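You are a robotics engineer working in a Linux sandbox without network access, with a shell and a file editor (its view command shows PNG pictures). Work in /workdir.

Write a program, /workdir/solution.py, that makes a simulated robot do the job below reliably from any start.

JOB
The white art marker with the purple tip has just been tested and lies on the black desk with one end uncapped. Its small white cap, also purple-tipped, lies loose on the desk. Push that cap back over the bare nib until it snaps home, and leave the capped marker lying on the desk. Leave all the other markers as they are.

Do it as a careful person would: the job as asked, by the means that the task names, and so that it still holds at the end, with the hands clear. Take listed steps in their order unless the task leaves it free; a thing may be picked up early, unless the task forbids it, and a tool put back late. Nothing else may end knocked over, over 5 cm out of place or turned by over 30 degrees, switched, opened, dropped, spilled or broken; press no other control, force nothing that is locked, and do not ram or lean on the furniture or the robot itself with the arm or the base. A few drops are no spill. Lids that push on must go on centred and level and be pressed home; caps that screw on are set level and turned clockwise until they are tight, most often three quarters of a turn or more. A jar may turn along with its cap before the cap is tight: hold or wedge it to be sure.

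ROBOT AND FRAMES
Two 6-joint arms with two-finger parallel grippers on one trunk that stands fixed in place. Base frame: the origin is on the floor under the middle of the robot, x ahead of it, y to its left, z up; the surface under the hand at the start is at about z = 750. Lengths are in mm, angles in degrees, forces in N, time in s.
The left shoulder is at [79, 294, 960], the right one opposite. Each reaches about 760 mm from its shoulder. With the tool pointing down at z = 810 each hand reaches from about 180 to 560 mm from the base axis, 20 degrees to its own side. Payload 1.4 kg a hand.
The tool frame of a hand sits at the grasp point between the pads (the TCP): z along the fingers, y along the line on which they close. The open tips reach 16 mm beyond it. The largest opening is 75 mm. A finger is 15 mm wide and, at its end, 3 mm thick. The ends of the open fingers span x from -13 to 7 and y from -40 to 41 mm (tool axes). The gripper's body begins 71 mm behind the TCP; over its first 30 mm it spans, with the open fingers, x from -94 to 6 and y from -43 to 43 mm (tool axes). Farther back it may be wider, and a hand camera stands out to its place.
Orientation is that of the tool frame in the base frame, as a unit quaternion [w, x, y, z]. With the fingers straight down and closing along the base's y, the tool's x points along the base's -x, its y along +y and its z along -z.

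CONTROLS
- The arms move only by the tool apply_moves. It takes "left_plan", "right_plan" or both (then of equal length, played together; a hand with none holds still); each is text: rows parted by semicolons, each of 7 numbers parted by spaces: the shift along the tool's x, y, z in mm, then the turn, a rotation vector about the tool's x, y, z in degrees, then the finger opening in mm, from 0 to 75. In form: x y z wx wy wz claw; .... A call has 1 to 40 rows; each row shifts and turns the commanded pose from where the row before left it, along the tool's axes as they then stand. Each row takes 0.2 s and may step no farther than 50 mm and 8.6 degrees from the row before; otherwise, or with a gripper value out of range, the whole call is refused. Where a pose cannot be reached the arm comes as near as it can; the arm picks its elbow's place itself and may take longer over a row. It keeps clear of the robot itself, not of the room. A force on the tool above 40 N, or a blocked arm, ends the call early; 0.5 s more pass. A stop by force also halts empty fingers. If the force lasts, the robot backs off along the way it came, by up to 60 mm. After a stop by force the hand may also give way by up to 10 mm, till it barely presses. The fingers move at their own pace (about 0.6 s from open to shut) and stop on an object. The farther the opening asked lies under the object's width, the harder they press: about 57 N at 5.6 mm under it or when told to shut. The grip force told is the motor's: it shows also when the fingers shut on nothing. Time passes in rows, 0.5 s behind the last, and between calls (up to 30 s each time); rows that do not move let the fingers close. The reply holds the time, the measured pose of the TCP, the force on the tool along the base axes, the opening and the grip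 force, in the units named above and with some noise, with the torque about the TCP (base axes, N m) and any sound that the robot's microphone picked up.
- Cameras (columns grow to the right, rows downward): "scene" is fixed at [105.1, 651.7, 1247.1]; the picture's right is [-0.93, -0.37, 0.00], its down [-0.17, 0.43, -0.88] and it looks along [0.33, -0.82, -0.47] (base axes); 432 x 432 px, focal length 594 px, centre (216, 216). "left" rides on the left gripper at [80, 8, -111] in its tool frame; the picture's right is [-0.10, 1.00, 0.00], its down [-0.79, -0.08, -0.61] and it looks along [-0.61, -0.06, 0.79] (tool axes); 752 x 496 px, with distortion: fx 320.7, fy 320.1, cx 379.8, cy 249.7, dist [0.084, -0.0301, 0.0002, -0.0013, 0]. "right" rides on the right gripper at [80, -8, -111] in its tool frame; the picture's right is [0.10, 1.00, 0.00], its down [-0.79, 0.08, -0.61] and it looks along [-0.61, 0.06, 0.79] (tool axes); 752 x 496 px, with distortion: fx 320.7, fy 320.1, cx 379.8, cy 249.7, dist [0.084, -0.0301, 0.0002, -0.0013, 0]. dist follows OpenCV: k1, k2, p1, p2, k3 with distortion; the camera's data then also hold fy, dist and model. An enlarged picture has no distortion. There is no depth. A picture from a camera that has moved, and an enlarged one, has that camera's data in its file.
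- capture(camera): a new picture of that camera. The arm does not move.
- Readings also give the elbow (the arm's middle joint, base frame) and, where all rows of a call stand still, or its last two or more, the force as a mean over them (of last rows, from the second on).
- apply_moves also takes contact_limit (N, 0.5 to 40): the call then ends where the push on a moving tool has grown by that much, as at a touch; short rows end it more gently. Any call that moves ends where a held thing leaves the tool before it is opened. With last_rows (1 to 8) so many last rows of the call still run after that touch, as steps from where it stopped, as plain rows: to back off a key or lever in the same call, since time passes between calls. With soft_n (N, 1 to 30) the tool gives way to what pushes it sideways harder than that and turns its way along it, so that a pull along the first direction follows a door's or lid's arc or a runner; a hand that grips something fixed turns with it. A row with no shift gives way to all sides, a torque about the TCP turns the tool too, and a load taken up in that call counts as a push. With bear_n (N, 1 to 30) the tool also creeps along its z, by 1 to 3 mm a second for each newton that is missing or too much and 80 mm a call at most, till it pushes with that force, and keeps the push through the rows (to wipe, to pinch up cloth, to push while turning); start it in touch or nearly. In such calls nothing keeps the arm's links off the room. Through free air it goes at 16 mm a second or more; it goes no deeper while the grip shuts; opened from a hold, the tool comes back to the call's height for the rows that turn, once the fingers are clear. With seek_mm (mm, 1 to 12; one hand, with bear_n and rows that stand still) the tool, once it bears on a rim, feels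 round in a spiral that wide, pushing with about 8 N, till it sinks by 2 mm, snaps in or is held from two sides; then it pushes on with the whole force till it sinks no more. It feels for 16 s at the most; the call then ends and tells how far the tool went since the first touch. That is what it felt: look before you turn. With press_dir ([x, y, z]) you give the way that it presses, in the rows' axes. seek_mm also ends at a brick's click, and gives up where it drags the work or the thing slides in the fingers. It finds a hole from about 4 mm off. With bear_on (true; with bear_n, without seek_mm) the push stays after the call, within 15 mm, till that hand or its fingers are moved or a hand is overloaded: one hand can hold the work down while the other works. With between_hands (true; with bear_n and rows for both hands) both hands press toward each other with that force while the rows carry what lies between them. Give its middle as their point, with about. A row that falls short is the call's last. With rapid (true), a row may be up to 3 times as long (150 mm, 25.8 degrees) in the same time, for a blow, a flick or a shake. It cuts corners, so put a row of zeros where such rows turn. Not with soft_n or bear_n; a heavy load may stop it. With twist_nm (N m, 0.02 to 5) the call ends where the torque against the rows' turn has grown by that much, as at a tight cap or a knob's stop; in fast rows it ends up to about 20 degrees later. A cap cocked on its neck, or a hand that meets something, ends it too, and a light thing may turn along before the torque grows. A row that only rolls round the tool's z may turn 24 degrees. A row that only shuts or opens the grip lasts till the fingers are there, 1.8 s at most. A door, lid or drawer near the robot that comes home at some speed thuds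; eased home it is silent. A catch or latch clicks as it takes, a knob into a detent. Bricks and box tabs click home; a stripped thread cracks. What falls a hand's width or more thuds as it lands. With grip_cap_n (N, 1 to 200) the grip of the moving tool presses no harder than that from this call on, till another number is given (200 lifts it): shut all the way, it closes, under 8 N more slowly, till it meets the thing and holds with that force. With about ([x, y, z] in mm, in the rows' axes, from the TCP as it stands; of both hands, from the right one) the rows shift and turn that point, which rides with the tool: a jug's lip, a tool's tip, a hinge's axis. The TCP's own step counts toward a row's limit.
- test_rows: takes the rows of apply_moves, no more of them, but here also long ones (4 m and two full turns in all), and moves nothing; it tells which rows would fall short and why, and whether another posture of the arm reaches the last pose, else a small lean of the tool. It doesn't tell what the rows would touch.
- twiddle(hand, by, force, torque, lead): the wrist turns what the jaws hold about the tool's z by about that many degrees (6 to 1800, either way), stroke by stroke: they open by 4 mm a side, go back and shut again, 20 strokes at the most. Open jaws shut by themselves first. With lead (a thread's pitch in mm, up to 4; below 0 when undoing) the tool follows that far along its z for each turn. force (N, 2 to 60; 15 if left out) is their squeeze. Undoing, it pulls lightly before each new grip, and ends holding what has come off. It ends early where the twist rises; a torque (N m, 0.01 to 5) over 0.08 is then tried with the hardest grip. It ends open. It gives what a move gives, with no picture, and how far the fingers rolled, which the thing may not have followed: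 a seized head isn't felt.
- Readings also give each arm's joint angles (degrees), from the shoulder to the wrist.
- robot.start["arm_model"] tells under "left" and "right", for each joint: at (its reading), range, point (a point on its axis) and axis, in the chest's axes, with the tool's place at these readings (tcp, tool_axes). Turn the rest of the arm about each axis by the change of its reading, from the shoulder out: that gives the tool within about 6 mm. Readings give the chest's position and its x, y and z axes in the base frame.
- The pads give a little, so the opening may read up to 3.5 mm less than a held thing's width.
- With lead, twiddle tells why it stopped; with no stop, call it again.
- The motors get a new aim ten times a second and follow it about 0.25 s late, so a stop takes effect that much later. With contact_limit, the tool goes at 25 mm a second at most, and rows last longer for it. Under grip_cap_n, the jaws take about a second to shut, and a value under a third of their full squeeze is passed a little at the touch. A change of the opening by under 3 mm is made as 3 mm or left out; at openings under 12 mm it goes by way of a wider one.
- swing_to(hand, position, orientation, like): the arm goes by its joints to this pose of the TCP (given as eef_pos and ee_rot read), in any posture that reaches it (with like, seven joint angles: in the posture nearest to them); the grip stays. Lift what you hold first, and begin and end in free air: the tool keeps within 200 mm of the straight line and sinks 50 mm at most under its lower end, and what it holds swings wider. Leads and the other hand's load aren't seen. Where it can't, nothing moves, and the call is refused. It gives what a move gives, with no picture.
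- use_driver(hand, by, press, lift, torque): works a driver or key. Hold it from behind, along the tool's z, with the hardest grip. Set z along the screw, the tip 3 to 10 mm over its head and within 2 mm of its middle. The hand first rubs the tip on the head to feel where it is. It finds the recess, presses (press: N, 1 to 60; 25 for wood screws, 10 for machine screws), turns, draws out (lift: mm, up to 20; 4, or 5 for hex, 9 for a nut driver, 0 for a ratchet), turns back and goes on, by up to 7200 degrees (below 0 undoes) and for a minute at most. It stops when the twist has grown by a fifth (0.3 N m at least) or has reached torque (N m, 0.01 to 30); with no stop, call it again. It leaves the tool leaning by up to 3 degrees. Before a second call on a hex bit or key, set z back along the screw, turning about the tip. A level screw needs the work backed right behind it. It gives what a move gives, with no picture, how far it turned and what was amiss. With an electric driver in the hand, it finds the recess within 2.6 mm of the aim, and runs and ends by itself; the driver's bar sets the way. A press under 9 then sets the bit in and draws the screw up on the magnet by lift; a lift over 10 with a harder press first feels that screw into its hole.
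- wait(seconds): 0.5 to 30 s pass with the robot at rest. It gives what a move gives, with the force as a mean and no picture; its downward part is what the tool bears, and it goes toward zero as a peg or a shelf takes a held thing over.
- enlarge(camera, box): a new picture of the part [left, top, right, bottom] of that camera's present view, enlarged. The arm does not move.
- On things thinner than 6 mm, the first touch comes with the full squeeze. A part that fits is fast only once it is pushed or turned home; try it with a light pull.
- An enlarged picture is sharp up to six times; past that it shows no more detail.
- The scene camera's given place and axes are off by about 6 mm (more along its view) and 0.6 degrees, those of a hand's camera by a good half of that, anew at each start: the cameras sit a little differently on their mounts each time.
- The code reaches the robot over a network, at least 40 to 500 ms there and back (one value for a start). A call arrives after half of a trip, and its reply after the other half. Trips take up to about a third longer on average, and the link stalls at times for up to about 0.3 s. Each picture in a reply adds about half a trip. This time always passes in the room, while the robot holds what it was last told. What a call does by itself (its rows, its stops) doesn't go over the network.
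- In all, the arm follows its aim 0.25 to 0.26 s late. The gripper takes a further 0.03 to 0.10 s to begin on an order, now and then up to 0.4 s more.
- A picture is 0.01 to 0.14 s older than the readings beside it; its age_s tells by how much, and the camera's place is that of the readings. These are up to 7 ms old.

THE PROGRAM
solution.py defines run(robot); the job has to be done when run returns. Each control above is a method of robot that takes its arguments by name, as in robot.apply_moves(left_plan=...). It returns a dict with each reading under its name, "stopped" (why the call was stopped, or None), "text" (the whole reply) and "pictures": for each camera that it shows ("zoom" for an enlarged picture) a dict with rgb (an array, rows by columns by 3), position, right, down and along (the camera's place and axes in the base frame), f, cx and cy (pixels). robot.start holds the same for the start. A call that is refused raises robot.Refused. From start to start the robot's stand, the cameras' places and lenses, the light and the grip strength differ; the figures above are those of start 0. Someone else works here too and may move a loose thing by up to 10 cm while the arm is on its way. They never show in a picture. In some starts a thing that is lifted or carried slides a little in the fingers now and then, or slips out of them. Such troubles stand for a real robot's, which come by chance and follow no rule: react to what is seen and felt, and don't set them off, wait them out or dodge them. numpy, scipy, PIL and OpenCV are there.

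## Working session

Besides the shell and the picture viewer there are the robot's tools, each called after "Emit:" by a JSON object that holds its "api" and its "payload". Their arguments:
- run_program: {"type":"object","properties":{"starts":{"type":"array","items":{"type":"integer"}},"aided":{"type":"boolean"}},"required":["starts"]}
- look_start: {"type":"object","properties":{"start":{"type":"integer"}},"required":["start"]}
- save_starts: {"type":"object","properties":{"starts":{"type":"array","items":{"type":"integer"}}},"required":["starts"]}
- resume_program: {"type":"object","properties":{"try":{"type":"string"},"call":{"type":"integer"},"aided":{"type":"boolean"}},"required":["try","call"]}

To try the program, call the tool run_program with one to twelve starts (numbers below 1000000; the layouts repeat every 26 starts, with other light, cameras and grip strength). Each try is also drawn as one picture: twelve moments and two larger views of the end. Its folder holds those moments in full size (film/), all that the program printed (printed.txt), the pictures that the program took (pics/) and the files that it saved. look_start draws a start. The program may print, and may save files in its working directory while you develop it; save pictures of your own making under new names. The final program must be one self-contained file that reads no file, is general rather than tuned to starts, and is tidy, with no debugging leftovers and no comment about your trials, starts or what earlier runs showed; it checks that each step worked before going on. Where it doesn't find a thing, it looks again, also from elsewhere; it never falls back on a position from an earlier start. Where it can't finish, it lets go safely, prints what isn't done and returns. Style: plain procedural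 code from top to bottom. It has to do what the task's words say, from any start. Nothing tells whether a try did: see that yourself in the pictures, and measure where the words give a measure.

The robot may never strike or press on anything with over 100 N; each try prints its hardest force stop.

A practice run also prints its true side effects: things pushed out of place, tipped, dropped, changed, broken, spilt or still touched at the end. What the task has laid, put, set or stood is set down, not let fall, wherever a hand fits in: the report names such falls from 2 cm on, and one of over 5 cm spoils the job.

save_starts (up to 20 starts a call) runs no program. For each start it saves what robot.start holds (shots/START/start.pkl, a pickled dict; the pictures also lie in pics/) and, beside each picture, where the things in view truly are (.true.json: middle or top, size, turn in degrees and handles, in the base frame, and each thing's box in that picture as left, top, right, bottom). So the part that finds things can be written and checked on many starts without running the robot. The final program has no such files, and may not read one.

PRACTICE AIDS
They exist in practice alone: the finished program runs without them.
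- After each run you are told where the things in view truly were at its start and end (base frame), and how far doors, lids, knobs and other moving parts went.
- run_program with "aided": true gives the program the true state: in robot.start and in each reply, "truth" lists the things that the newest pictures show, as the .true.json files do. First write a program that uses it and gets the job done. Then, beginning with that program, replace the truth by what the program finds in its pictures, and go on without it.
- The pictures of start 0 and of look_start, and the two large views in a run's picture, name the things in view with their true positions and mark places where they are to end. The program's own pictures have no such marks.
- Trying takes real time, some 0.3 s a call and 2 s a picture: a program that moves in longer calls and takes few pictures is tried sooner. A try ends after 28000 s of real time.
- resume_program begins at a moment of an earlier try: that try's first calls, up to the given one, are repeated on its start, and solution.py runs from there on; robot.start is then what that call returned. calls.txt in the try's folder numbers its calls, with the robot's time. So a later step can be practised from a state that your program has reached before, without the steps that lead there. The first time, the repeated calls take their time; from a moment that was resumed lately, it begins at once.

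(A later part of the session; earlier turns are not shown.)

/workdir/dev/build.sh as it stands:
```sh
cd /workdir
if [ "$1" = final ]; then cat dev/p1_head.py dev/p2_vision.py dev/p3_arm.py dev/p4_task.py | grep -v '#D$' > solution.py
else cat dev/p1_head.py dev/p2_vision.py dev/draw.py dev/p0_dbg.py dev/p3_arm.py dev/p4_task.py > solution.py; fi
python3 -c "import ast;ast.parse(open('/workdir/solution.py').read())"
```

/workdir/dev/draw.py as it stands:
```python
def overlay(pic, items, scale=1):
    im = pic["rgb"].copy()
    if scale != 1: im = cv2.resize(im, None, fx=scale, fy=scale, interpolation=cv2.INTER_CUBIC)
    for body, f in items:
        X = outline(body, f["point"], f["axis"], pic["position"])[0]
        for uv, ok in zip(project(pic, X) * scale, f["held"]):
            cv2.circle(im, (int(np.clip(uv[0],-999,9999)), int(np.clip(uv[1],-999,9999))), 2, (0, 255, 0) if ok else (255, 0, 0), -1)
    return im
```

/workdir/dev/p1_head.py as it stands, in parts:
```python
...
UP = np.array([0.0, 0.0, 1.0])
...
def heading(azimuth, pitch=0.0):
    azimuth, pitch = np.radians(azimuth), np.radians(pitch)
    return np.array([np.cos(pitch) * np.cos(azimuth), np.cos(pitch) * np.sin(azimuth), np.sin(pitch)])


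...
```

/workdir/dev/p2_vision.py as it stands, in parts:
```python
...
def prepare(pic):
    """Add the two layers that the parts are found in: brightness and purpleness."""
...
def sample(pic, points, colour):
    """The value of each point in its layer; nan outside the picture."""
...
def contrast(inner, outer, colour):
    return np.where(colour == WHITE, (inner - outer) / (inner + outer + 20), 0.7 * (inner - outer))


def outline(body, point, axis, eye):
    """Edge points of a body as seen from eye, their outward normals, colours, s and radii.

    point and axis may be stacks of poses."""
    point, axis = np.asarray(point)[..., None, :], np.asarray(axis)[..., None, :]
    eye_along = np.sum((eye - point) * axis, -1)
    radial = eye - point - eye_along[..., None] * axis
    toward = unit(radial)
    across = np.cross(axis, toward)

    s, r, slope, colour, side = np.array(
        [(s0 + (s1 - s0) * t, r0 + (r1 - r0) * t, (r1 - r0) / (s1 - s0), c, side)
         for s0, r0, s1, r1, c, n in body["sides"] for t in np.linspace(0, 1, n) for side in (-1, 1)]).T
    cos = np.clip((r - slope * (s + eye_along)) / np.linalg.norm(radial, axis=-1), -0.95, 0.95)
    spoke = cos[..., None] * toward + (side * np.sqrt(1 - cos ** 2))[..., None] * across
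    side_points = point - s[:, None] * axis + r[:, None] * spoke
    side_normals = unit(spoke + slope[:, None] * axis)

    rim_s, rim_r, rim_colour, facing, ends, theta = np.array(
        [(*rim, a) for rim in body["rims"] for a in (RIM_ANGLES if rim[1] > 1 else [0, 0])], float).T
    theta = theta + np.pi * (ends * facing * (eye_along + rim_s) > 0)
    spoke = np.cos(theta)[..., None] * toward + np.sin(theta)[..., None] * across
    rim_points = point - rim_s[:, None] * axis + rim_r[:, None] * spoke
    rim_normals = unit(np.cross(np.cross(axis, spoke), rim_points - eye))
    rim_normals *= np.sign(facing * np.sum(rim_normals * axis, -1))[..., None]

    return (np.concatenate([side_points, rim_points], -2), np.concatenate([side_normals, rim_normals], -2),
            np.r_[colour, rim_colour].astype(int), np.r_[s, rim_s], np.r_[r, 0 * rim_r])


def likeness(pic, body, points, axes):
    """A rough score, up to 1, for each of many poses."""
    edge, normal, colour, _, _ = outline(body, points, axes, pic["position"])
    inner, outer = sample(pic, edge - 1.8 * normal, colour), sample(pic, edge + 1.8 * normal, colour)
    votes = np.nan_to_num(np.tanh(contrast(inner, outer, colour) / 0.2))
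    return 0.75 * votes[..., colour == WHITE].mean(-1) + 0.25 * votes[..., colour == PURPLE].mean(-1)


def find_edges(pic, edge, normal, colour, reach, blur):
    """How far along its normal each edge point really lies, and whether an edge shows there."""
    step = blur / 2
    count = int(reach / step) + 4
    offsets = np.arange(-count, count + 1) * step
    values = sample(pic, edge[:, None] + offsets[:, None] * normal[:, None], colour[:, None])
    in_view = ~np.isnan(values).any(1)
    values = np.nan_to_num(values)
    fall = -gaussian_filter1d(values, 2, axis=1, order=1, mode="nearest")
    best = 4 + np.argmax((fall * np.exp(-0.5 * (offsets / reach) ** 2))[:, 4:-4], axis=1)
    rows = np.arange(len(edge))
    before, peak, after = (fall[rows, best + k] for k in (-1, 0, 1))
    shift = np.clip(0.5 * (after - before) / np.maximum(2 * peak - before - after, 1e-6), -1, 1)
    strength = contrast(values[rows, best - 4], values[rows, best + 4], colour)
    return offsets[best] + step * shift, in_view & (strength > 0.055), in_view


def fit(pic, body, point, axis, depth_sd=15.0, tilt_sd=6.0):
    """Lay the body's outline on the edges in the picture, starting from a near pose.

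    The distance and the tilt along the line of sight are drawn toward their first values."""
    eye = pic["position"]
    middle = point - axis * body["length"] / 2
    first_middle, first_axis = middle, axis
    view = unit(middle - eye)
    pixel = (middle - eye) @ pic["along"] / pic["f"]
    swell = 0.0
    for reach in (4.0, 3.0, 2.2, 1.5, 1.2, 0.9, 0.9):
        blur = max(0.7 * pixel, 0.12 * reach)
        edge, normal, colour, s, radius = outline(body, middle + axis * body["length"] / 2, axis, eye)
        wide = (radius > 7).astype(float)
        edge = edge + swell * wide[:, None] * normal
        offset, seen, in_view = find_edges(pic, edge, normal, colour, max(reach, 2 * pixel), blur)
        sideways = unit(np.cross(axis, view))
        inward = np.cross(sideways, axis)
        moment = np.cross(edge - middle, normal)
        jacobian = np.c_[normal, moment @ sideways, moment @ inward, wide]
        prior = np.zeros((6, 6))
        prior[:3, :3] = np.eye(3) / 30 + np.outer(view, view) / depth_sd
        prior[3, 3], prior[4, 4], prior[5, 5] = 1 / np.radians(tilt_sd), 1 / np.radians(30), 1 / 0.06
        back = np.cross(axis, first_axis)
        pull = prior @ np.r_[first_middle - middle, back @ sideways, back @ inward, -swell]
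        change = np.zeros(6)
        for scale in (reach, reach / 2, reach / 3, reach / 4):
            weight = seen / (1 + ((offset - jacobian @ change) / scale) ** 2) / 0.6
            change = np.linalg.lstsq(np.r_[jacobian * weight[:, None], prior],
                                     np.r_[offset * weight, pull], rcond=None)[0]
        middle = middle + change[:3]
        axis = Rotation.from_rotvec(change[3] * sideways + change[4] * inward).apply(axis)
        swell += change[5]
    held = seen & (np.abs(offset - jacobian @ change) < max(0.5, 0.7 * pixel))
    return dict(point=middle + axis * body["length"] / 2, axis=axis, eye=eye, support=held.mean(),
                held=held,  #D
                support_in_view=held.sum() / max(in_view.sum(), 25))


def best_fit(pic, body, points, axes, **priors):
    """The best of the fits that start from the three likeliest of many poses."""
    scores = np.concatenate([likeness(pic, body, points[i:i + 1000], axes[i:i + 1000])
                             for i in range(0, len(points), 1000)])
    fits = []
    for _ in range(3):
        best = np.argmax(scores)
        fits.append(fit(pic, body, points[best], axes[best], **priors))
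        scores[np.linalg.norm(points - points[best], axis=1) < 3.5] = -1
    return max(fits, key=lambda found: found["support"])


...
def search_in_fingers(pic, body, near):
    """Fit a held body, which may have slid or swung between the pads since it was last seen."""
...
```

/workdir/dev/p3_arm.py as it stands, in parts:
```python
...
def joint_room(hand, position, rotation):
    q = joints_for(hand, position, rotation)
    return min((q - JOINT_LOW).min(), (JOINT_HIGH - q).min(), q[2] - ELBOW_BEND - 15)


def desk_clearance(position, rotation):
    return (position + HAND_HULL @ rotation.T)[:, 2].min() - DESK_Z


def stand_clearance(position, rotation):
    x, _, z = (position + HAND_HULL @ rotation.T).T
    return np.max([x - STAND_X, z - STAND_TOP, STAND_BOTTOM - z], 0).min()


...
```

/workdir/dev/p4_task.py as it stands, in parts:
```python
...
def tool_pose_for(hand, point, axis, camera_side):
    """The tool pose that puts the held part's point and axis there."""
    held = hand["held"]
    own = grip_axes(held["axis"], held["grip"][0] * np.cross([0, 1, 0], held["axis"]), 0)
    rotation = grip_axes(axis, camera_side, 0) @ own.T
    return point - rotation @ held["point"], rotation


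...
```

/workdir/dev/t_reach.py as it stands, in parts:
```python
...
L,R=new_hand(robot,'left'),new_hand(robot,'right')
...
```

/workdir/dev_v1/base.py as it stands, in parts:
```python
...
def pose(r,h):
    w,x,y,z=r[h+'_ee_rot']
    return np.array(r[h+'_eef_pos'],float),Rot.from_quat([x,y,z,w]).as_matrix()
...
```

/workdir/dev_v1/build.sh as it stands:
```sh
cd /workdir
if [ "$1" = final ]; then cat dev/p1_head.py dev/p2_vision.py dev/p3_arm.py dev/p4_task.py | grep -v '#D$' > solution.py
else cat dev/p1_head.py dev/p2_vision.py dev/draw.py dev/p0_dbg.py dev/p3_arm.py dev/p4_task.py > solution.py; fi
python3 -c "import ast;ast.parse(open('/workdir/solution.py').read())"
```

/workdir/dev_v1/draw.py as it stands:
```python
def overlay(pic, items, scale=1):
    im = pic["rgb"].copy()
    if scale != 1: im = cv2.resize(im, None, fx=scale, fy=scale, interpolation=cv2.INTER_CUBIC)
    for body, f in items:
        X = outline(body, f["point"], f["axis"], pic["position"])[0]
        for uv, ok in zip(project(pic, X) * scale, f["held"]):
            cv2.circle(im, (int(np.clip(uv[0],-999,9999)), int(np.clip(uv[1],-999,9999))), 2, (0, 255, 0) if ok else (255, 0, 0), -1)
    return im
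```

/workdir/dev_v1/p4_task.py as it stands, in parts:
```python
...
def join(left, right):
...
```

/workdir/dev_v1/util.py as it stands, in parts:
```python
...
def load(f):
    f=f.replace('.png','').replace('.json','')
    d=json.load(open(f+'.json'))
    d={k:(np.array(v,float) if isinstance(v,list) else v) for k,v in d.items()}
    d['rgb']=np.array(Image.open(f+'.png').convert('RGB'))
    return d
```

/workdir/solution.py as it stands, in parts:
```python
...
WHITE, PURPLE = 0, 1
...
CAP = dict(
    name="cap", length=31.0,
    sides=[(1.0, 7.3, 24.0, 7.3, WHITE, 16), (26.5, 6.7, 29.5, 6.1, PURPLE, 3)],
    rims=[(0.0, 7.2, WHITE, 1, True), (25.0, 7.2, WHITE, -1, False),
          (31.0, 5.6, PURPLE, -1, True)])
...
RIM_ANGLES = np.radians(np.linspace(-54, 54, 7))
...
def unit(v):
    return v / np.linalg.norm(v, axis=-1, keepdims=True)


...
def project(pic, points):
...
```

```bash
cd /workdir
python3 - <<'EOF'
p='dev/p2_vision.py'; s=open(p).read()
old=s[s.index('def outline('):s.index('def find_edges(')]
new='''def outline(body, point, axis, eye):
    """The edge points of a body as seen from eye; point and axis may be stacks of poses.

    lobes tells how each point moves if the body is thicker or a little three-cornered, and
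    face holds points on the side that is turned to the eye."""
    point, axis = np.asarray(point)[..., None, :], np.asarray(axis)[..., None, :]
    eye_along = np.sum((eye - point) * axis, -1)
    radial = eye - point - eye_along[..., None] * axis
    toward = unit(radial)
    across = np.cross(axis, toward)

    def spokes(angle):
        return np.cos(angle)[..., None] * toward + np.sin(angle)[..., None] * across

    s, r, slope, colour, side = np.array(
        [(s0 + (s1 - s0) * t, r0 + (r1 - r0) * t, (r1 - r0) / (s1 - s0), c, side)
         for s0, r0, s1, r1, c, n in body["sides"] for t in np.linspace(0, 1, n) for side in (-1, 1)]).T
    angle = side * np.arccos(np.clip((r - slope * (s + eye_along)) / np.linalg.norm(radial, axis=-1), -0.95, 0.95))
    side_points = point - s[:, None] * axis + r[:, None] * spokes(angle)
    side_normals = unit(spokes(angle) + slope[:, None] * axis)

    rim_s, rim_r, rim_colour, facing, ends, rim_angle = np.array(
        [(*rim, a) for rim in body["rims"] for a in (RIM_ANGLES if rim[1] > 1 else [0, 0])], float).T
    rim_angle = rim_angle + np.pi * (ends * facing * (eye_along + rim_s) > 0)
    rim_points = point - rim_s[:, None] * axis + rim_r[:, None] * spokes(rim_angle)
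    rim_normals = unit(np.cross(np.cross(axis, spokes(rim_angle)), rim_points - eye))
    rim_normals *= np.sign(facing * np.sum(rim_normals * axis, -1))[..., None]

    normals, angles = np.concatenate([side_normals, rim_normals], -2), np.concatenate([angle, rim_angle], -1)
    outward = (np.r_[r, rim_r] > 5.5) * np.sum(spokes(angles) * normals, -1)
    return dict(points=np.concatenate([side_points, rim_points], -2), normals=normals,
                colour=np.r_[colour, rim_colour].astype(int), on_rim=np.arange(len(s) + len(rim_s)) >= len(s),
                lobes=outward[..., None] * np.stack([angles ** 0, np.cos(3 * angles), np.sin(3 * angles)], -1),
                face=point - s[:, None] * axis + r[:, None] * spokes(angle / 3), face_colour=colour)


def paint_match(pic, shape):
    """How well the body's face is purple where it should be and nowhere else, from 0 to 1."""
    purple = np.nan_to_num(sample(pic, shape["face"], PURPLE)) > 0.1
    wanted = shape["face_colour"] == PURPLE
    return np.clip(purple[..., wanted].mean(-1) - 3 * purple[..., ~wanted].mean(-1), 0, 1)


def rating(shape, votes, paint):
    """One score from the votes of the edge points: sides, rims and purple parts all count."""
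    white = shape["colour"] == WHITE
    return (0.4 * votes[..., white & ~shape["on_rim"]].mean(-1) + 0.3 * votes[..., white & shape["on_rim"]].mean(-1)
            + 0.1 * votes[..., ~white].mean(-1) + 0.2 * paint)


def likeness(pic, body, points, axes):
    """A rough score, up to 1, for each of many poses."""
    shape = outline(body, points, axes, pic["position"])
    inner, outer = (sample(pic, shape["points"] + k * shape["normals"], shape["colour"]) for k in (-1.5, 1.5))
    votes = np.nan_to_num(np.tanh(contrast(inner, outer, shape["colour"]) / 0.2))
    return rating(shape, votes, paint_match(pic, shape))


'''
s=s.replace(old,new)
old=s[s.index('def fit('):s.index('def best_fit(')]
new='''def fit(pic, body, point, axis, depth_sd=15.0, tilt_sd=6.0):
    """Lay the body's outline on the edges in the picture, starting from a near pose.

    The distance and the tilt along the line of sight are drawn toward their first values."""
    eye = pic["position"]
    middle = point - axis * body["length"] / 2
    first_middle, first_axis = middle, axis
    view = unit(middle - eye)
    pixel = (middle - eye) @ pic["along"] / pic["f"]
    prior = np.diag(1 / np.array([30, 30, 30, np.radians(tilt_sd), np.radians(30), 0.06, 0.4, 0.4]))
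    prior[:3, :3] += np.outer(view, view) / depth_sd
    lobes = np.zeros(3)
    for reach in (4.0, 3.0, 2.2, 1.5, 1.2, 0.9, 0.9):
        shape = outline(body, middle + axis * body["length"] / 2, axis, eye)
        normal = shape["normals"]
        edge = shape["points"] + (shape["lobes"] @ lobes)[:, None] * normal
        offset, seen, in_view = find_edges(pic, edge, normal, shape["colour"], max(reach, 2 * pixel),
                                           max(0.7 * pixel, 0.12 * reach))
        sideways = unit(np.cross(axis, view))
        inward = np.cross(sideways, axis)
        moment = np.cross(edge - middle, normal)
        jacobian = np.c_[normal, moment @ sideways, moment @ inward, shape["lobes"]]
        back = np.cross(axis, first_axis)
        pull = prior @ np.r_[first_middle - middle, back @ sideways, back @ inward, -lobes]
        change = np.zeros(8)
        for scale in (reach, reach / 2, reach / 3, reach / 4):
            weight = seen / (1 + ((offset - jacobian @ change) / scale) ** 2) / 0.6
            change = np.linalg.lstsq(np.r_[jacobian * weight[:, None], prior],
                                     np.r_[offset * weight, pull], rcond=None)[0]
        middle = middle + change[:3]
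        axis = Rotation.from_rotvec(change[3] * sideways + change[4] * inward).apply(axis)
        lobes += change[5:]
    matched = seen & (np.abs(offset - jacobian @ change) < max(0.5, 0.7 * pixel))
    return dict(point=middle + axis * body["length"] / 2, axis=axis, eye=eye,
                held=matched, lobes=lobes, paint=paint_match(pic, shape), support_in_view=matched.sum() / max(in_view.sum(), 25),  #D
                support=rating(shape, matched, paint_match(pic, shape)))


'''
s=s.replace(old,new)
open(p,'w').write(s)
s=open('dev/draw.py').read()
s=s.replace('''        X = outline(body, f["point"], f["axis"], pic["position"])[0]
''','''        sh = outline(body, f["point"], f["axis"], pic["position"])
        X = sh["points"] + (sh["lobes"] @ f["lobes"])[:, None] * sh["normals"]
''')
open('dev/draw.py','w').write(s)
EOF
bash dev/build.sh
cat > dev/t_hand.py <<'EOF'
import sys, pickle, glob, os
sys.path.insert(0,'/workdir'); os.chdir('/tmp')
from solution import *
def tool_frame(pic,f):
    p,r=pic['tool']; return r.T@(f['point']-p), r.T@f['axis']
for run in sys.argv[1:]:
    ref=None; rows=[]
    for fn in sorted(glob.glob('/workdir/runs/%s/pk_*.pkl'%run)):
        pic,items=pickle.load(open(fn,'rb'))
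        if not items or items[0][0]['name']!='cap' or not ('inhand' in fn or 'joint' in fn): continue
        pic=prepare(pic)
        if ref is None: ref=tool_frame(pic,items[0][1]); print(run,'ref',ref)
        p,r=pic['tool']
        near=dict(point=p+r@ref[0],axis=r@ref[1],support=9)
        f=fit(pic,CAP,near['point'],near['axis'],depth_sd=3,tilt_sd=3)
        g=search_in_fingers(pic,CAP,near)
        old=fit(pic,CAP,items[0][1]['point'],items[0][1]['axis'],depth_sd=3,tilt_sd=3)
        def d(f):
            a,b=tool_frame(pic,f); return '%s lean %5.1f y%5.1f s %.2f p %.1f'%(a,np.degrees(np.arctan2(b[0],b[2])),np.degrees(b[1]),f['support'],f['paint'])
        rows.append(' '.join([fn[-14:-4],d(f),str(f['lobes']),'| srch',d(g) if g['support']>f['support'] else '-','| old %.2f'%old['support'], 'lean %.0f'%np.degrees(np.arctan2(*tool_frame(pic,old)[1][[0,2]]))]))
    print('\n'.join(rows[:12]))
EOF
python3 dev/t_hand.py 008_start2 008_start8 008_start6 008_start3 008_start4 008_start5
```

```text
008_start2 ref (array([ 4.98,  0.14, 22.35]), array([ 0.34, -0.  ,  0.94]))
024_inhand [ 4.43 -0.1  22.5 ] lean  18.4 y -0.3 s 0.75 p 1.0 [ 0.    0.01 -0.27] | srch - | old 0.75 lean 18
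026_inhand [ 4.21  0.01 22.9 ] lean  18.5 y  0.1 s 0.67 p 1.0 [-0.    0.05 -0.29] | srch - | old 0.48 lean -1
_027_joint [ 4.19  0.26 23.35] lean  19.1 y  1.2 s 0.67 p 1.0 [-0.01 -0.01 -0.2 ] | srch - | old 0.72 lean 21
_028_joint [ 4.3   0.08 22.78] lean  18.6 y  0.5 s 0.54 p 1.0 [-0.    0.05 -0.18] | srch - | old 0.51 lean 6
_029_joint [ 4.08 -0.18 23.32] lean  18.4 y  4.6 s 0.53 p 0.8 [-0.    0.01  0.07] | srch [ 3.56  1.5  24.31] lean  18.8 y  0.7 s 0.66 p 1.0 | old 0.50 lean 6
_031_joint [ 4.03 -0.3  23.31] lean  18.4 y  4.5 s 0.49 p 0.8 [-0.    0.02  0.08] | srch [13.15  2.33 24.03] lean  49.4 y  2.1 s 0.55 p 1.0 | old 0.50 lean 6
_033_joint [ 4.68  1.61 22.79] lean  19.2 y  1.8 s 0.63 p 1.0 [-0.   -0.04 -0.17] | srch - | old 0.50 lean 7
_035_joint [ 4.86  1.64 22.89] lean  19.4 y  1.1 s 0.62 p 1.0 [-0.   -0.04 -0.11] | srch - | old 0.45 lean -7
_037_joint [ 3.91 -0.56 23.39] lean  18.6 y  1.7 s 0.63 p 0.8 [-0.01  0.08  0.06] | srch [ 4.71 -0.37 21.69] lean  17.4 y  1.2 s 0.70 p 1.0 | old 0.47 lean -11
_039_joint [ 4.02 -0.01 23.15] lean  18.4 y -0.0 s 0.60 p 1.0 [-0.    0.09 -0.27] | srch - | old 0.55 lean -30
008_start8 ref (array([ 6.23, -0.13, 24.39]), array([ 0.33, -0.03,  0.94]))
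018_inhand [ 5.94 -0.35 24.15] lean  18.7 y -1.3 s 0.73 p 1.0 [ 0.    0.02 -0.29] | srch - | old 0.73 lean 19
020_inhand [ 5.57  0.04 24.98] lean  19.0 y  0.2 s 0.62 p 1.0 [-0.    0.04 -0.23] | srch [ 4.09  0.51 27.97] lean  19.6 y  0.4 s 0.69 p 1.0 | old 0.61 lean 19
_021_joint [ 5.58 -0.04 24.96] lean  19.0 y  0.2 s 0.80 p 1.0 [-0.    0.08 -0.2 ] | srch - | old 0.79 lean 19
_022_joint [ 5.38  0.02 25.57] lean  18.8 y -1.1 s 0.64 p 1.0 [-0.01 -0.04 -0.25] | srch - | old 0.40 lean 2
_023_joint [ 5.05  0.32 26.43] lean  19.2 y  1.0 s 0.70 p 1.0 [-0.01 -0.04 -0.25] | srch - | old 0.51 lean 3
_025_joint [ 5.76  0.04 25.01] lean  19.0 y  2.2 s 0.67 p 1.0 [-0.   -0.05  0.02] | srch [ 3.8   0.65 29.99] lean  23.0 y -1.1 s 0.75 p 1.0 | old 0.46 lean 1
_027_joint [ 5.66  0.28 25.48] lean  19.4 y  2.2 s 0.64 p 1.0 [-0.   -0.08 -0.02] | srch - | old 0.43 lean 3
_029_joint [ 5.23 -0.15 25.82] lean  18.7 y  1.9 s 0.68 p 1.0 [-0.01 -0.01 -0.03] | srch - | old 0.42 lean 3
_031_joint [ 5.58  0.27 25.45] lean  19.3 y  1.6 s 0.62 p 1.0 [-0.01 -0.05 -0.09] | srch [ 4.25  0.45 27.88] lean  19.9 y  0.3 s 0.68 p 1.0 | old 0.47 lean 2
_033_joint [ 5.47 -0.22 25.34] lean  18.8 y  1.5 s 0.65 p 1.0 [-0.   -0.01 -0.01] | srch [ 4.21  0.26 27.98] lean  19.4 y -1.8 s 0.73 p 1.0 | old 0.48 lean 4
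_035_joint [ 5.46  0.27 25.65] lean  19.2 y  1.6 s 0.62 p 1.0 [-0.01 -0.05 -0.14] | srch [ 4.09  0.68 28.  ] lean  19.8 y  0.8 s 0.68 p 1.0 | old 0.44 lean 2
_037_joint [ 6.14  1.53 24.71] lean  19.2 y  1.0 s 0.65 p 1.0 [-0.   -0.05 -0.11] | srch - | old 0.54 lean -26
008_start6 ref (array([ 5.61,  0.32, 26.86]), array([ 0.33, -0.01,  0.94]))
019_inhand [ 5.34  0.11 26.69] lean  19.5 y -0.1 s 0.81 p 1.0 [ 0.   -0.1  -0.26] | srch [ 4.91  0.21 27.68] lean  20.1 y  0.1 s 0.86 p 1.0 | old 0.81 lean 19
021_inhand [ 5.01  0.78 26.9 ] lean  19.5 y  1.6 s 0.67 p 1.0 [-0.    0.05 -0.25] | srch [ 3.95  0.64 29.21] lean  20.6 y -0.9 s 0.75 p 1.0 | old 0.53 lean 2
_022_joint [ 4.22  0.51 28.64] lean  18.7 y -0.6 s 0.68 p 1.0 [-0.02  0.07 -0.17] | srch [ 3.53  0.52 30.56] lean  21.0 y -0.8 s 0.78 p 1.0 | old 0.51 lean 3
_023_joint [ 4.67  0.52 27.73] lean  18.9 y -1.7 s 0.71 p 1.0 [-0.01  0.05 -0.2 ] | srch - | old 0.52 lean 4
_024_joint [ 4.81  0.18 27.66] lean  19.0 y -1.2 s 0.65 p 1.0 [-0.01  0.03 -0.18] | srch [ 3.6   0.53 30.53] lean  21.1 y  0.4 s 0.77 p 1.0 | old 0.55 lean 4
_026_joint [ 4.74  0.06 27.15] lean  17.7 y -5.6 s 0.56 p 0.5 [-0.    0.09 -0.08] | srch [ 3.72  0.56 30.29] lean  21.4 y  0.8 s 0.69 p 1.0 | old 0.51 lean 2
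_028_joint [ 5.2   0.81 26.48] lean  19.3 y -1.0 s 0.64 p 0.8 [ 0.    0.08 -0.2 ] | srch - | old 0.51 lean 2
_030_joint [ 5.19  0.79 26.62] lean  19.5 y -0.4 s 0.66 p 1.0 [-0.    0.09 -0.27] | srch - | old 0.47 lean 1
_032_joint [ 5.3   0.75 26.53] lean  19.4 y -0.7 s 0.66 p 1.0 [ 0.    0.05 -0.27] | srch - | old 0.42 lean 2
_034_joint [ 4.97  0.18 27.52] lean  19.7 y  0.0 s 0.71 p 1.0 [-0.01  0.02 -0.28] | srch - | old 0.49 lean 1
_036_joint [ 5.14  0.74 26.73] lean  19.4 y -0.7 s 0.66 p 1.0 [-0.    0.08 -0.28] | srch - | old 0.53 lean 1
_038_joint [ 5.45  0.64 26.48] lean  19.4 y -1.2 s 0.67 p 1.0 [ 0.   -0.01 -0.32] | srch - | old 0.53 lean 1
008_start3 ref (array([ 3.93, -0.03, 27.32]), array([ 0.28, -0.04,  0.96]))
021_inhand [ 3.99 -0.36 27.53] lean  16.2 y -3.3 s 0.73 p 0.8 [ 0.   -0.01 -0.14] | srch [ 6.11 -0.43 23.93] lean  19.7 y -1.3 s 0.77 p 1.0 | old 0.73 lean 16
023_inhand [ 3.69  0.41 27.43] lean  16.4 y -0.7 s 0.64 p 1.0 [-0.    0.03 -0.02] | srch [ 3.81  0.34 28.69] lean  22.5 y -0.2 s 0.72 p 1.0 | old 0.63 lean 16
_024_joint [ 3.8   0.7  27.11] lean  17.5 y -0.2 s 0.67 p 1.0 [-0.01  0.06  0.04] | srch [ 4.76  0.33 27.05] lean  22.1 y -0.1 s 0.82 p 1.0 | old 0.67 lean 18
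_025_joint [ 3.67  0.56 27.86] lean  16.5 y  1.7 s 0.56 p 0.8 [-0.01 -0.01 -0.17] | srch [ 3.34  0.59 30.23] lean  24.0 y  1.1 s 0.77 p 1.0 | old 0.76 lean 24
_026_joint [ 3.69  0.5  27.43] lean  16.9 y -0.4 s 0.56 p 0.8 [-0.01  0.08 -0.03] | srch [ 4.68  0.52 27.87] lean  23.3 y  1.0 s 0.75 p 1.0 | old 0.70 lean 24
_028_joint [ 3.54  0.51 28.11] lean  16.2 y  1.1 s 0.58 p 0.8 [-0.01  0.01 -0.19] | srch [ 3.5   0.64 29.99] lean  24.0 y  1.2 s 0.77 p 1.0 | old 0.76 lean 25
_030_joint [ 3.52  0.55 28.14] lean  16.3 y  0.9 s 0.59 p 0.8 [-0.01  0.03 -0.15] | srch [ 3.37  0.58 29.88] lean  23.3 y  0.9 s 0.78 p 1.0 | old 0.76 lean 25
_032_joint [ 3.48  0.59 28.24] lean  16.3 y  1.4 s 0.58 p 0.8 [-0.01  0.01 -0.15] | srch [ 3.42  0.63 29.88] lean  23.5 y  1.1 s 0.76 p 1.0 | old 0.78 lean 25
_034_joint [ 3.49  0.68 27.66] lean  16.7 y  0.5 s 0.56 p 1.0 [-0.01  0.07  0.02] | srch [ 4.13  0.57 28.55] lean  22.8 y  0.9 s 0.69 p 1.0 | old 0.70 lean 25
_036_joint [ 3.42  0.54 28.17] lean  16.2 y  1.0 s 0.58 p 0.8 [-0.01  0.01 -0.16] | srch [ 3.43  0.56 29.9 ] lean  23.6 y  0.9 s 0.78 p 1.0 | old 0.75 lean 25
_038_joint [ 3.47  0.57 28.18] lean  16.2 y  1.3 s 0.55 p 0.8 [-0.01 -0.01 -0.13] | srch [ 3.38  0.64 29.89] lean  23.4 y  1.1 s 0.75 p 1.0 | old 0.73 lean 25
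_040_joint [ 3.57  0.58 27.99] lean  16.3 y  1.5 s 0.61 p 0.8 [-0.01 -0.03 -0.18] | srch [ 3.32  0.61 30.15] lean  23.8 y  1.1 s 0.76 p 1.0 | old 0.72 lean 25
008_start4 ref (array([ 5.29,  0.18, 26.77]), array([ 0.38, -0.  ,  0.93]))
018_inhand [ 4.98  0.21 27.43] lean  22.3 y  0.2 s 0.80 p 1.0 [-0.01 -0.11 -0.07] | srch - | old 0.80 lean 22
020_inhand [ 5.26 -0.17 26.78] lean  22.1 y -3.3 s 0.69 p 1.0 [-0.   -0.08 -0.12] | srch - | old 0.69 lean 22
_021_joint [ 5.21  0.25 27.06] lean  22.5 y -1.4 s 0.69 p 1.0 [-0.01 -0.04 -0.12] | srch - | old 0.68 lean 23
_022_joint [ 5.24  0.14 26.94] lean  22.4 y -0.9 s 0.66 p 1.0 [-0.   -0.08 -0.09] | srch - | old 0.69 lean 23
_023_joint [ 5.18  0.14 27.13] lean  22.4 y -0.7 s 0.67 p 1.0 [-0.  -0.1 -0.1] | srch - | old 0.67 lean 23
_025_joint [ 4.72  1.57 27.15] lean  21.6 y -3.3 s 0.56 p 1.0 [-0.01  0.09 -0.16] | srch - | old 0.61 lean 23
_027_joint [ 5.17  0.16 27.16] lean  22.3 y -0.4 s 0.68 p 1.0 [-0.   -0.11 -0.08] | srch - | old 0.71 lean 23
_029_joint [ 5.07  0.3  27.3 ] lean  22.3 y  0.1 s 0.65 p 1.0 [-0.01 -0.08 -0.06] | srch - | old 0.68 lean 23
_031_joint [ 5.04  0.24 27.27] lean  22.1 y  0.2 s 0.67 p 1.0 [-0.   -0.12 -0.09] | srch - | old 0.70 lean 24
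_033_joint [ 4.65  2.15 27.22] lean  21.8 y  1.3 s 0.64 p 1.0 [-0.01  0.08 -0.18] | srch [ 4.69  0.3  28.2 ] lean  22.8 y  0.1 s 0.71 p 1.0 | old 0.64 lean 23
_035_joint [ 4.86  0.17 27.45] lean  22.2 y -1.8 s 0.65 p 1.0 [-0.01  0.01 -0.17] | srch - | old 0.62 lean 24
_037_joint [ 5.16  0.19 27.13] lean  22.3 y -0.1 s 0.70 p 1.0 [-0.   -0.12 -0.08] | srch - | old 0.70 lean 24
008_start5 ref (array([ 2.34, -0.21, 24.82]), array([ 0.36, -0.07,  0.93]))
020_inhand [ 2.   -0.4  24.91] lean  20.9 y -4.0 s 0.71 p 0.8 [ 0.   -0.02 -0.24] | srch [ 2.28 -0.46 24.17] lean  20.1 y -4.3 s 0.76 p 0.8 | old 0.71 lean 21
022_inhand [ 2.39 -0.52 24.71] lean  19.9 y -8.3 s 0.49 p 0.3 [ 0.01 -0.04 -0.06] | srch [ 0.64  0.58 29.48] lean  25.9 y  1.4 s 0.77 p 1.0 | old 0.75 lean 21
_023_joint [ 1.84 -0.07 25.15] lean  20.8 y -0.1 s 0.79 p 1.0 [-0.    0.01 -0.21] | srch - | old 0.77 lean 21
_024_joint [ 1.63 -0.02 25.55] lean  20.9 y  0.1 s 0.79 p 1.0 [-0.01  0.04 -0.22] | srch - | old 0.78 lean 22
_025_joint [ 2.23  1.38 25.46] lean  21.5 y  0.0 s 0.64 p 1.0 [-0.   -0.01 -0.1 ] | srch - | old 0.71 lean 22
_027_joint [ 1.61  0.   25.79] lean  21.0 y -0.2 s 0.76 p 1.0 [-0.01 -0.03 -0.19] | srch - | old 0.74 lean 23
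_029_joint [ 1.6   0.02 25.76] lean  21.0 y -0.1 s 0.82 p 1.0 [-0.01 -0.03 -0.2 ] | srch - | old 0.78 lean 23
_031_joint [ 1.63 -0.02 25.7 ] lean  21.0 y -0.1 s 0.74 p 1.0 [-0.01 -0.   -0.21] | srch - | old 0.76 lean 23
_033_joint [ 1.53  0.08 25.99] lean  21.3 y  0.2 s 0.76 p 1.0 [-0.01  0.02 -0.18] | srch - | old 0.78 lean 23
_035_joint [ 1.27  0.13 26.45] lean  21.3 y  0.7 s 0.74 p 1.0 [-0.01 -0.05 -0.19] | srch - | old 0.75 lean 23
_037_joint [ 1.61 -0.02 25.71] lean  21.0 y  0.1 s 0.78 p 1.0 [-0.01  0.01 -0.22] | srch [ 0.4   0.17 28.44] lean  22.6 y  0.5 s 0.82 p 1.0 | old 0.80 lean 23
_039_joint [ 1.42  0.04 26.02] lean  21.1 y  0.3 s 0.76 p 1.0 [-0.01 -0.01 -0.19] | srch - | old 0.79 lean 23
```

```bash
cd /workdir; cat > dev/t_view.py <<'EOF'
import sys, pickle, glob, os
sys.path.insert(0,'/workdir'); os.chdir('/tmp')
from solution import *
tiles=[]
for spec in sys.argv[1:]:
    run,n=spec.split(':')
    pic,items=pickle.load(open(glob.glob('/workdir/runs/%s/pk_%03d_*.pkl'%(run,int(n)))[0],'rb'))
    p,r=pic['tool']
    c=project(pic,p+r@[0,0,14.]); w=int(pic['f']*26/150)
    im=cv2.getRectSubPix(pic['rgb'],(2*w,int(2.2*w)),tuple(map(float,c)))
    im=cv2.resize(im,(450,495),interpolation=cv2.INTER_CUBIC)
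    im=(255*(im/255.)**0.6).astype(np.uint8)
    cv2.putText(im,spec,(5,20),0,0.6,(255,255,0),1); tiles.append(im)
while len(tiles)%4: tiles.append(0*tiles[0])
cv2.imwrite('/tmp/m.png',np.vstack([np.hstack(tiles[i:i+4]) for i in range(0,len(tiles),4)])[...,::-1])
EOF
python3 dev/t_view.py 008_start2:29 008_start2:33 008_start6:26 008_start3:21 008_start3:28 008_start4:33 008_start5:22 008_start8:37
```

```text
(no output)
```

View /tmp/m.png

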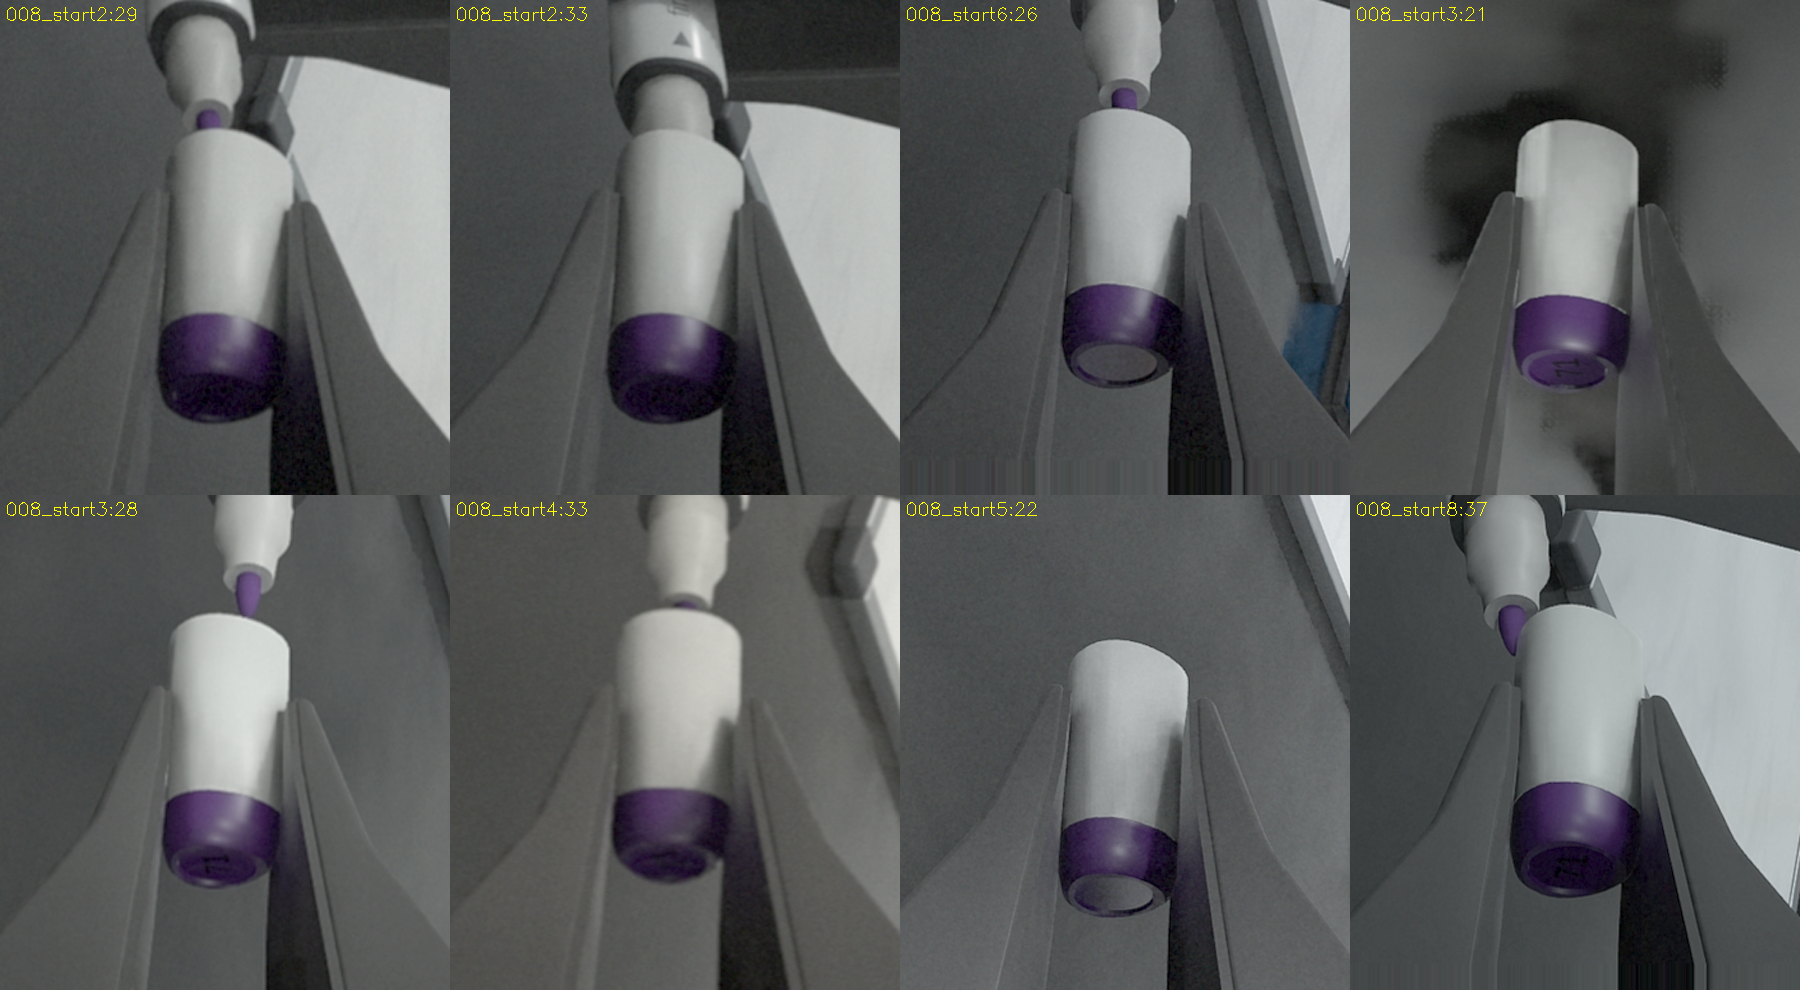

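```bash
cd /workdir; python3 - <<'EOF'
import json,glob
seen={}
for n in range(26):
    for fn in glob.glob('shots/%d/pics/*.true.json'%n):
        d=json.load(open(fn))
        things=d if isinstance(d,list) else d.get('things',d)
        lay=None
        for t in things:
            if 'purple' in t['name']: lay=tuple(t['centre'][:2])
        for t in things:
            if lay and 'cap' not in t['name'] and 'marker' not in t['name']:
                seen.setdefault(lay,{})[t['name']]={k:v for k,v in t.items() if k not in('name','box')}
for lay,v in seen.items():
    print(lay)
    for k,t in v.items(): print('   ',k,str(t)[:200])
EOF
grep -E "JOINT|truth" runs/008_start3/log.txt | grep -B1 JOINT | cut -c1-140 | head -40
```

```text
(350.0, 130.0)
    spare paper sheet {'centre': [525.0, -151.0, 750.0], 'corners': [[628.0, -301.0, 750.0], [633.0, -4.0, 750.0], [423.0, 0.0, 750.0], [418.0, -297.0, 750.0]], 'top_z': 750.0, 'own_corners': [[423.0, 0.0, 750.0], [418.0, 
    paper sheet {'centre': [528.0, -148.0, 750.0], 'corners': [[633.0, -296.0, 752.0], [633.0, 1.0, 750.0], [423.0, 0.0, 750.0], [423.0, -297.0, 752.0]], 'top_z': 752.0, 'own_corners': [[423.0, 0.0, 750.0], [423.0, -
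(400.0, 80.0)
    spare paper sheet {'centre': [575.0, -201.0, 750.0], 'corners': [[678.0, -351.0, 750.0], [683.0, -54.0, 750.0], [473.0, -50.0, 750.0], [468.0, -347.0, 750.0]], 'top_z': 750.0, 'own_corners': [[473.0, -50.0, 750.0], [46
    paper sheet {'centre': [578.0, -198.0, 750.0], 'corners': [[683.0, -346.0, 752.0], [683.0, -49.0, 750.0], [473.0, -50.0, 750.0], [473.0, -347.0, 752.0]], 'top_z': 752.0, 'own_corners': [[473.0, -50.0, 750.0], [47
    small whiteboard {'centre': [595.0, 512.0, 754.0], 'size': [300.0, 210.0, 8.0], 'yaw': -87.0, 'tilt': 0, 'foot_top_z': [750.0, 758.0]}
(350.0, 80.0)
    spare paper sheet {'centre': [525.0, -201.0, 750.0], 'corners': [[628.0, -351.0, 750.0], [633.0, -54.0, 750.0], [423.0, -50.0, 750.0], [418.0, -347.0, 750.0]], 'top_z': 750.0, 'own_corners': [[423.0, -50.0, 750.0], [41
    paper sheet {'centre': [528.0, -198.0, 750.0], 'corners': [[633.0, -346.0, 752.0], [633.0, -49.0, 750.0], [423.0, -50.0, 750.0], [423.0, -347.0, 752.0]], 'top_z': 752.0, 'own_corners': [[423.0, -50.0, 750.0], [42
    small whiteboard {'centre': [545.0, 512.0, 754.0], 'size': [300.0, 210.0, 8.0], 'yaw': -87.0, 'tilt': 0, 'foot_top_z': [750.0, 758.0]}
   truth [('purple', [362.0, 271.0, 807.0], -170.0, 75), ('fine e', [367.0, 142.0, 850.0], -164.0, 77)]
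JOINT gap 52.07 lat [-30.56  -5.48   9.41] tilt [-1.61 -0.15  0.91] skew [ 6.78 13.16  3.95]
--
   truth [('purple', [362.0, 271.0, 807.0], -170.0, 75), ('fine e', [388.0, 180.0, 831.0], -162.0, 78)]
JOINT gap 12.18 lat [ 4.14  0.15 -2.37] tilt [ 8.67  1.08 -5.86] skew [ 4.3  10.14  6.31]
--
   truth [('purple', [362.0, 271.0, 807.0], -170.0, 75), ('fine e', [381.0, 180.0, 836.0], -172.0, 72)]
JOINT gap 14.56 lat [-4.39  0.19  3.23] tilt [-3.12 -0.19  0.96] skew [10.13 12.59  3.54]
--
   truth [('purple', [362.0, 271.0, 807.0], -170.0, 75), ('fine e', [384.0, 190.0, 828.0], -169.0, 73)]
JOINT gap 4.67 lat [ 0.03 -0.39 -1.5 ] tilt [-0.15 -0.    0.06] skew [ 9.83 13.38  2.81]
--
   truth [('purple', [362.0, 271.0, 807.0], -170.0, 75), ('fine e', [384.0, 190.0, 830.0], -169.0, 74)]
JOINT gap 4.60 lat [0.05 0.2  0.7 ] tilt [0.25 0.17 0.38] skew [ 9.91 13.2   2.72]
--
   truth [('purple', [361.0, 271.0, 807.0], -170.0, 75), ('fine e', [382.0, 198.0, 828.0], -169.0, 74)]
JOINT gap -3.48 lat [0.16 0.26 0.86] tilt [ 0.55  0.09 -0.28] skew [ 9.82 13.19  4.22]
--
   truth [('purple', [362.0, 272.0, 806.0], -170.0, 75), ('fine e', [385.0, 203.0, 827.0], -170.0, 74)]
JOINT gap -14.14 lat [3.87 1.55 2.62] tilt [-0.37 -0.2  -0.5 ] skew [8.95 9.21 2.89]
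--
   truth [('purple', [361.0, 272.0, 806.0], -170.0, 75), ('fine e', [379.0, 203.0, 825.0], -169.0, 74)]
JOINT gap -8.61 lat [-1.19 -0.14  0.3 ] tilt [-0.04  0.11  0.18] skew [ 9.57 14.17  1.61]
--
   truth [('purple', [361.0, 272.0, 806.0], -170.0, 75), ('fine e', [380.0, 205.0, 823.0], -169.0, 74)]
JOINT gap -10.32 lat [ 0.47 -0.04 -0.56] tilt [0.37 0.15 0.16] skew [ 9.16 14.38  1.83]
--
   truth [('purple', [362.0, 271.0, 806.0], -170.0, 75), ('fine e', [378.0, 212.0, 823.0], -169.0, 74)]
JOINT gap -17.80 lat [0.53 0.28 0.61] tilt [ 0.5  -0.14 -1.03] skew [ 8.45 14.71  1.13]
```

```bash
cd /workdir; cat > dev/t_geo.py <<'EOF'
import sys; sys.path.insert(0,'/workdir/dev')
from t_reach import *
import itertools
from scipy.spatial import cKDTree
def box(x0,x1,y0,y1,z0,z1,n=5): return np.array(list(itertools.product(np.linspace(x0,x1,n),np.linspace(y0,y1,n),np.linspace(z0,z1,3))))
BODY=np.r_[box(-94,6,-50,50,-101,-71),box(0,100,-25,25,-135,-95),box(-89,1,-55,55,-240,-150),box(-50,6,-25,25,-71,-30,3)]
def side(axis,roll):
    sw=unit(np.cross(UP,axis)); r=np.radians(roll); return np.cos(r)*np.cross(axis,sw)+np.sin(r)*sw
def held(h,lean,pt): h['held']=dict(point=np.array(pt,float),axis=np.array([np.sin(np.radians(lean)),0,np.cos(np.radians(lean))]),grip=(1,))
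def ev(x,y,z,az,pitch,rl,rr):
    axis=heading(az,pitch); nib=np.array([x,y,z],float)
    held(L,90,[45,0,11]); pl=tool_pose_for(L,nib,axis,side(axis,rl))
    out=dict(jl=joint_room(L,*pl),dl=min(desk_clearance(*pl),z-143*axis[2]-7-750),jr=99,dr=99,st=stand_clearance(*pl),mut=99)
    tl=cKDTree(pl[0]+BODY@pl[1].T)
    cl=pl[0]+pl[1]@L['mount']; out['bgl']=(cl+(nib-cl)*(750-cl[2])/(nib-cl)[2])[:2].round()
    for lean,pt in ((21,[5,0,26]),(60,[12,0,18])):
        held(R,lean,pt)
        for gap in (-22,60):
            pr=tool_pose_for(R,nib+gap*axis,-axis,side(axis,rr))
            out['jr']=min(out['jr'],joint_room(R,*pr)); out['dr']=min(out['dr'],desk_clearance(*pr)); out['st']=min(out['st'],stand_clearance(*pr))
            out['mut']=min(out['mut'],tl.query(pr[0]+BODY@pr[1].T)[0].min())
            if gap<0 and lean==21:
                cr=pr[0]+pr[1]@R['mount']; out['bgr']=(cr+(nib-cr)*(750-cr[2])/(nib-cr)[2])[:2].round()
    return out
fmt=lambda o:' '.join('%s %s'%(k,('%.0f'%v if np.isscalar(v) else v)) for k,v in o.items())
print('now',fmt(ev(370,205,823,-78,17,22,-62)))
res=[]
for x,y,az,pitch,rl,sep in itertools.product((330,360,390),(130,160,190),(-110,-100,-90,-80),(15,25,35),(10,25,40),(65,80)):
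    z=757+143*np.sin(np.radians(pitch))+15
    o=ev(x,y,z,az,pitch,rl,rl-sep)
    sc=min(o['jl'],o['jr'],o['dl'],o['dr']-8,o['st']-10,o['mut']-15)
    if sc>11: res.append((sc,(x,y,round(z),az,pitch,rl,rl-sep),o))
res.sort(key=lambda r:(r[1][4],r[2]['bgr'][1]))
last={}
for sc,p,o in res:
    last[p[4]]=last.get(p[4],0)+1
    if last[p[4]]<14: print('%.0f'%sc,p,fmt(o))
EOF
python3 dev/t_geo.py
```

```text
now jl 26 dl 24 jr 17 dr 35 st 16 mut 49 bgl [347. 200.] bgr [469. 290.]
15 (390, 130, 832, -80, 25, 10, -55) jl 19 dl 15 jr 18 dr 59 st 42 mut 36 bgl [383. 116.] bgr [476. 186.]
15 (390, 130, 832, -80, 25, 25, -55) jl 24 dl 15 jr 18 dr 59 st 42 mut 48 bgl [361. 114.] bgr [476. 186.]
15 (390, 160, 832, -80, 25, 10, -55) jl 25 dl 15 jr 17 dr 59 st 42 mut 36 bgl [383. 146.] bgr [476. 216.]
15 (390, 160, 832, -80, 25, 25, -55) jl 22 dl 15 jr 17 dr 59 st 42 mut 48 bgl [361. 144.] bgr [476. 216.]
14 (390, 130, 832, -80, 25, 10, -70) jl 19 dl 15 jr 30 dr 66 st 24 mut 48 bgl [383. 116.] bgr [525. 228.]
15 (390, 190, 832, -80, 25, 10, -55) jl 31 dl 15 jr 15 dr 59 st 42 mut 36 bgl [383. 176.] bgr [476. 246.]
15 (390, 190, 832, -80, 25, 25, -55) jl 20 dl 15 jr 15 dr 59 st 42 mut 48 bgl [361. 174.] bgr [476. 246.]
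14 (390, 160, 832, -80, 25, 10, -70) jl 25 dl 15 jr 29 dr 66 st 24 mut 48 bgl [383. 146.] bgr [525. 258.]
14 (390, 190, 832, -80, 25, 10, -70) jl 31 dl 15 jr 28 dr 66 st 24 mut 48 bgl [383. 176.] bgr [525. 288.]
14 (390, 130, 854, -100, 35, 10, -70) jl 26 dl 15 jr 14 dr 99 st 31 mut 48 bgl [372.  97.] bgr [565. 164.]
15 (390, 130, 854, -80, 35, 10, -55) jl 24 dl 15 jr 22 dr 99 st 40 mut 36 bgl [384.  93.] bgr [495. 179.]
15 (390, 130, 854, -80, 35, 25, -55) jl 24 dl 15 jr 22 dr 99 st 40 mut 48 bgl [355.  90.] bgr [495. 179.]
15 (390, 130, 854, -90, 35, 10, -70) jl 36 dl 15 jr 26 dr 99 st 34 mut 48 bgl [378.  95.] bgr [556. 194.]
12 (390, 160, 854, -100, 35, 10, -70) jl 23 dl 15 jr 12 dr 99 st 31 mut 48 bgl [372. 127.] bgr [565. 194.]
15 (390, 160, 854, -80, 35, 10, -55) jl 30 dl 15 jr 20 dr 99 st 40 mut 36 bgl [384. 123.] bgr [495. 209.]
15 (390, 160, 854, -80, 35, 25, -55) jl 20 dl 15 jr 20 dr 99 st 40 mut 48 bgl [355. 120.] bgr [495. 209.]
15 (390, 130, 854, -80, 35, 10, -70) jl 24 dl 15 jr 36 dr 99 st 29 mut 48 bgl [384.  93.] bgr [543. 222.]
15 (390, 160, 854, -90, 35, 10, -70) jl 33 dl 15 jr 24 dr 99 st 34 mut 48 bgl [378. 125.] bgr [556. 224.]
15 (390, 190, 854, -80, 35, 10, -55) jl 36 dl 15 jr 18 dr 99 st 40 mut 36 bgl [384. 153.] bgr [495. 239.]
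15 (390, 190, 854, -80, 35, 25, -55) jl 17 dl 15 jr 18 dr 99 st 40 mut 48 bgl [355. 150.] bgr [495. 239.]
15 (390, 160, 854, -80, 35, 10, -70) jl 30 dl 15 jr 34 dr 99 st 29 mut 48 bgl [384. 123.] bgr [543. 252.]
15 (390, 190, 854, -90, 35, 10, -70) jl 30 dl 15 jr 23 dr 99 st 34 mut 48 bgl [378. 155.] bgr [556. 254.]
```

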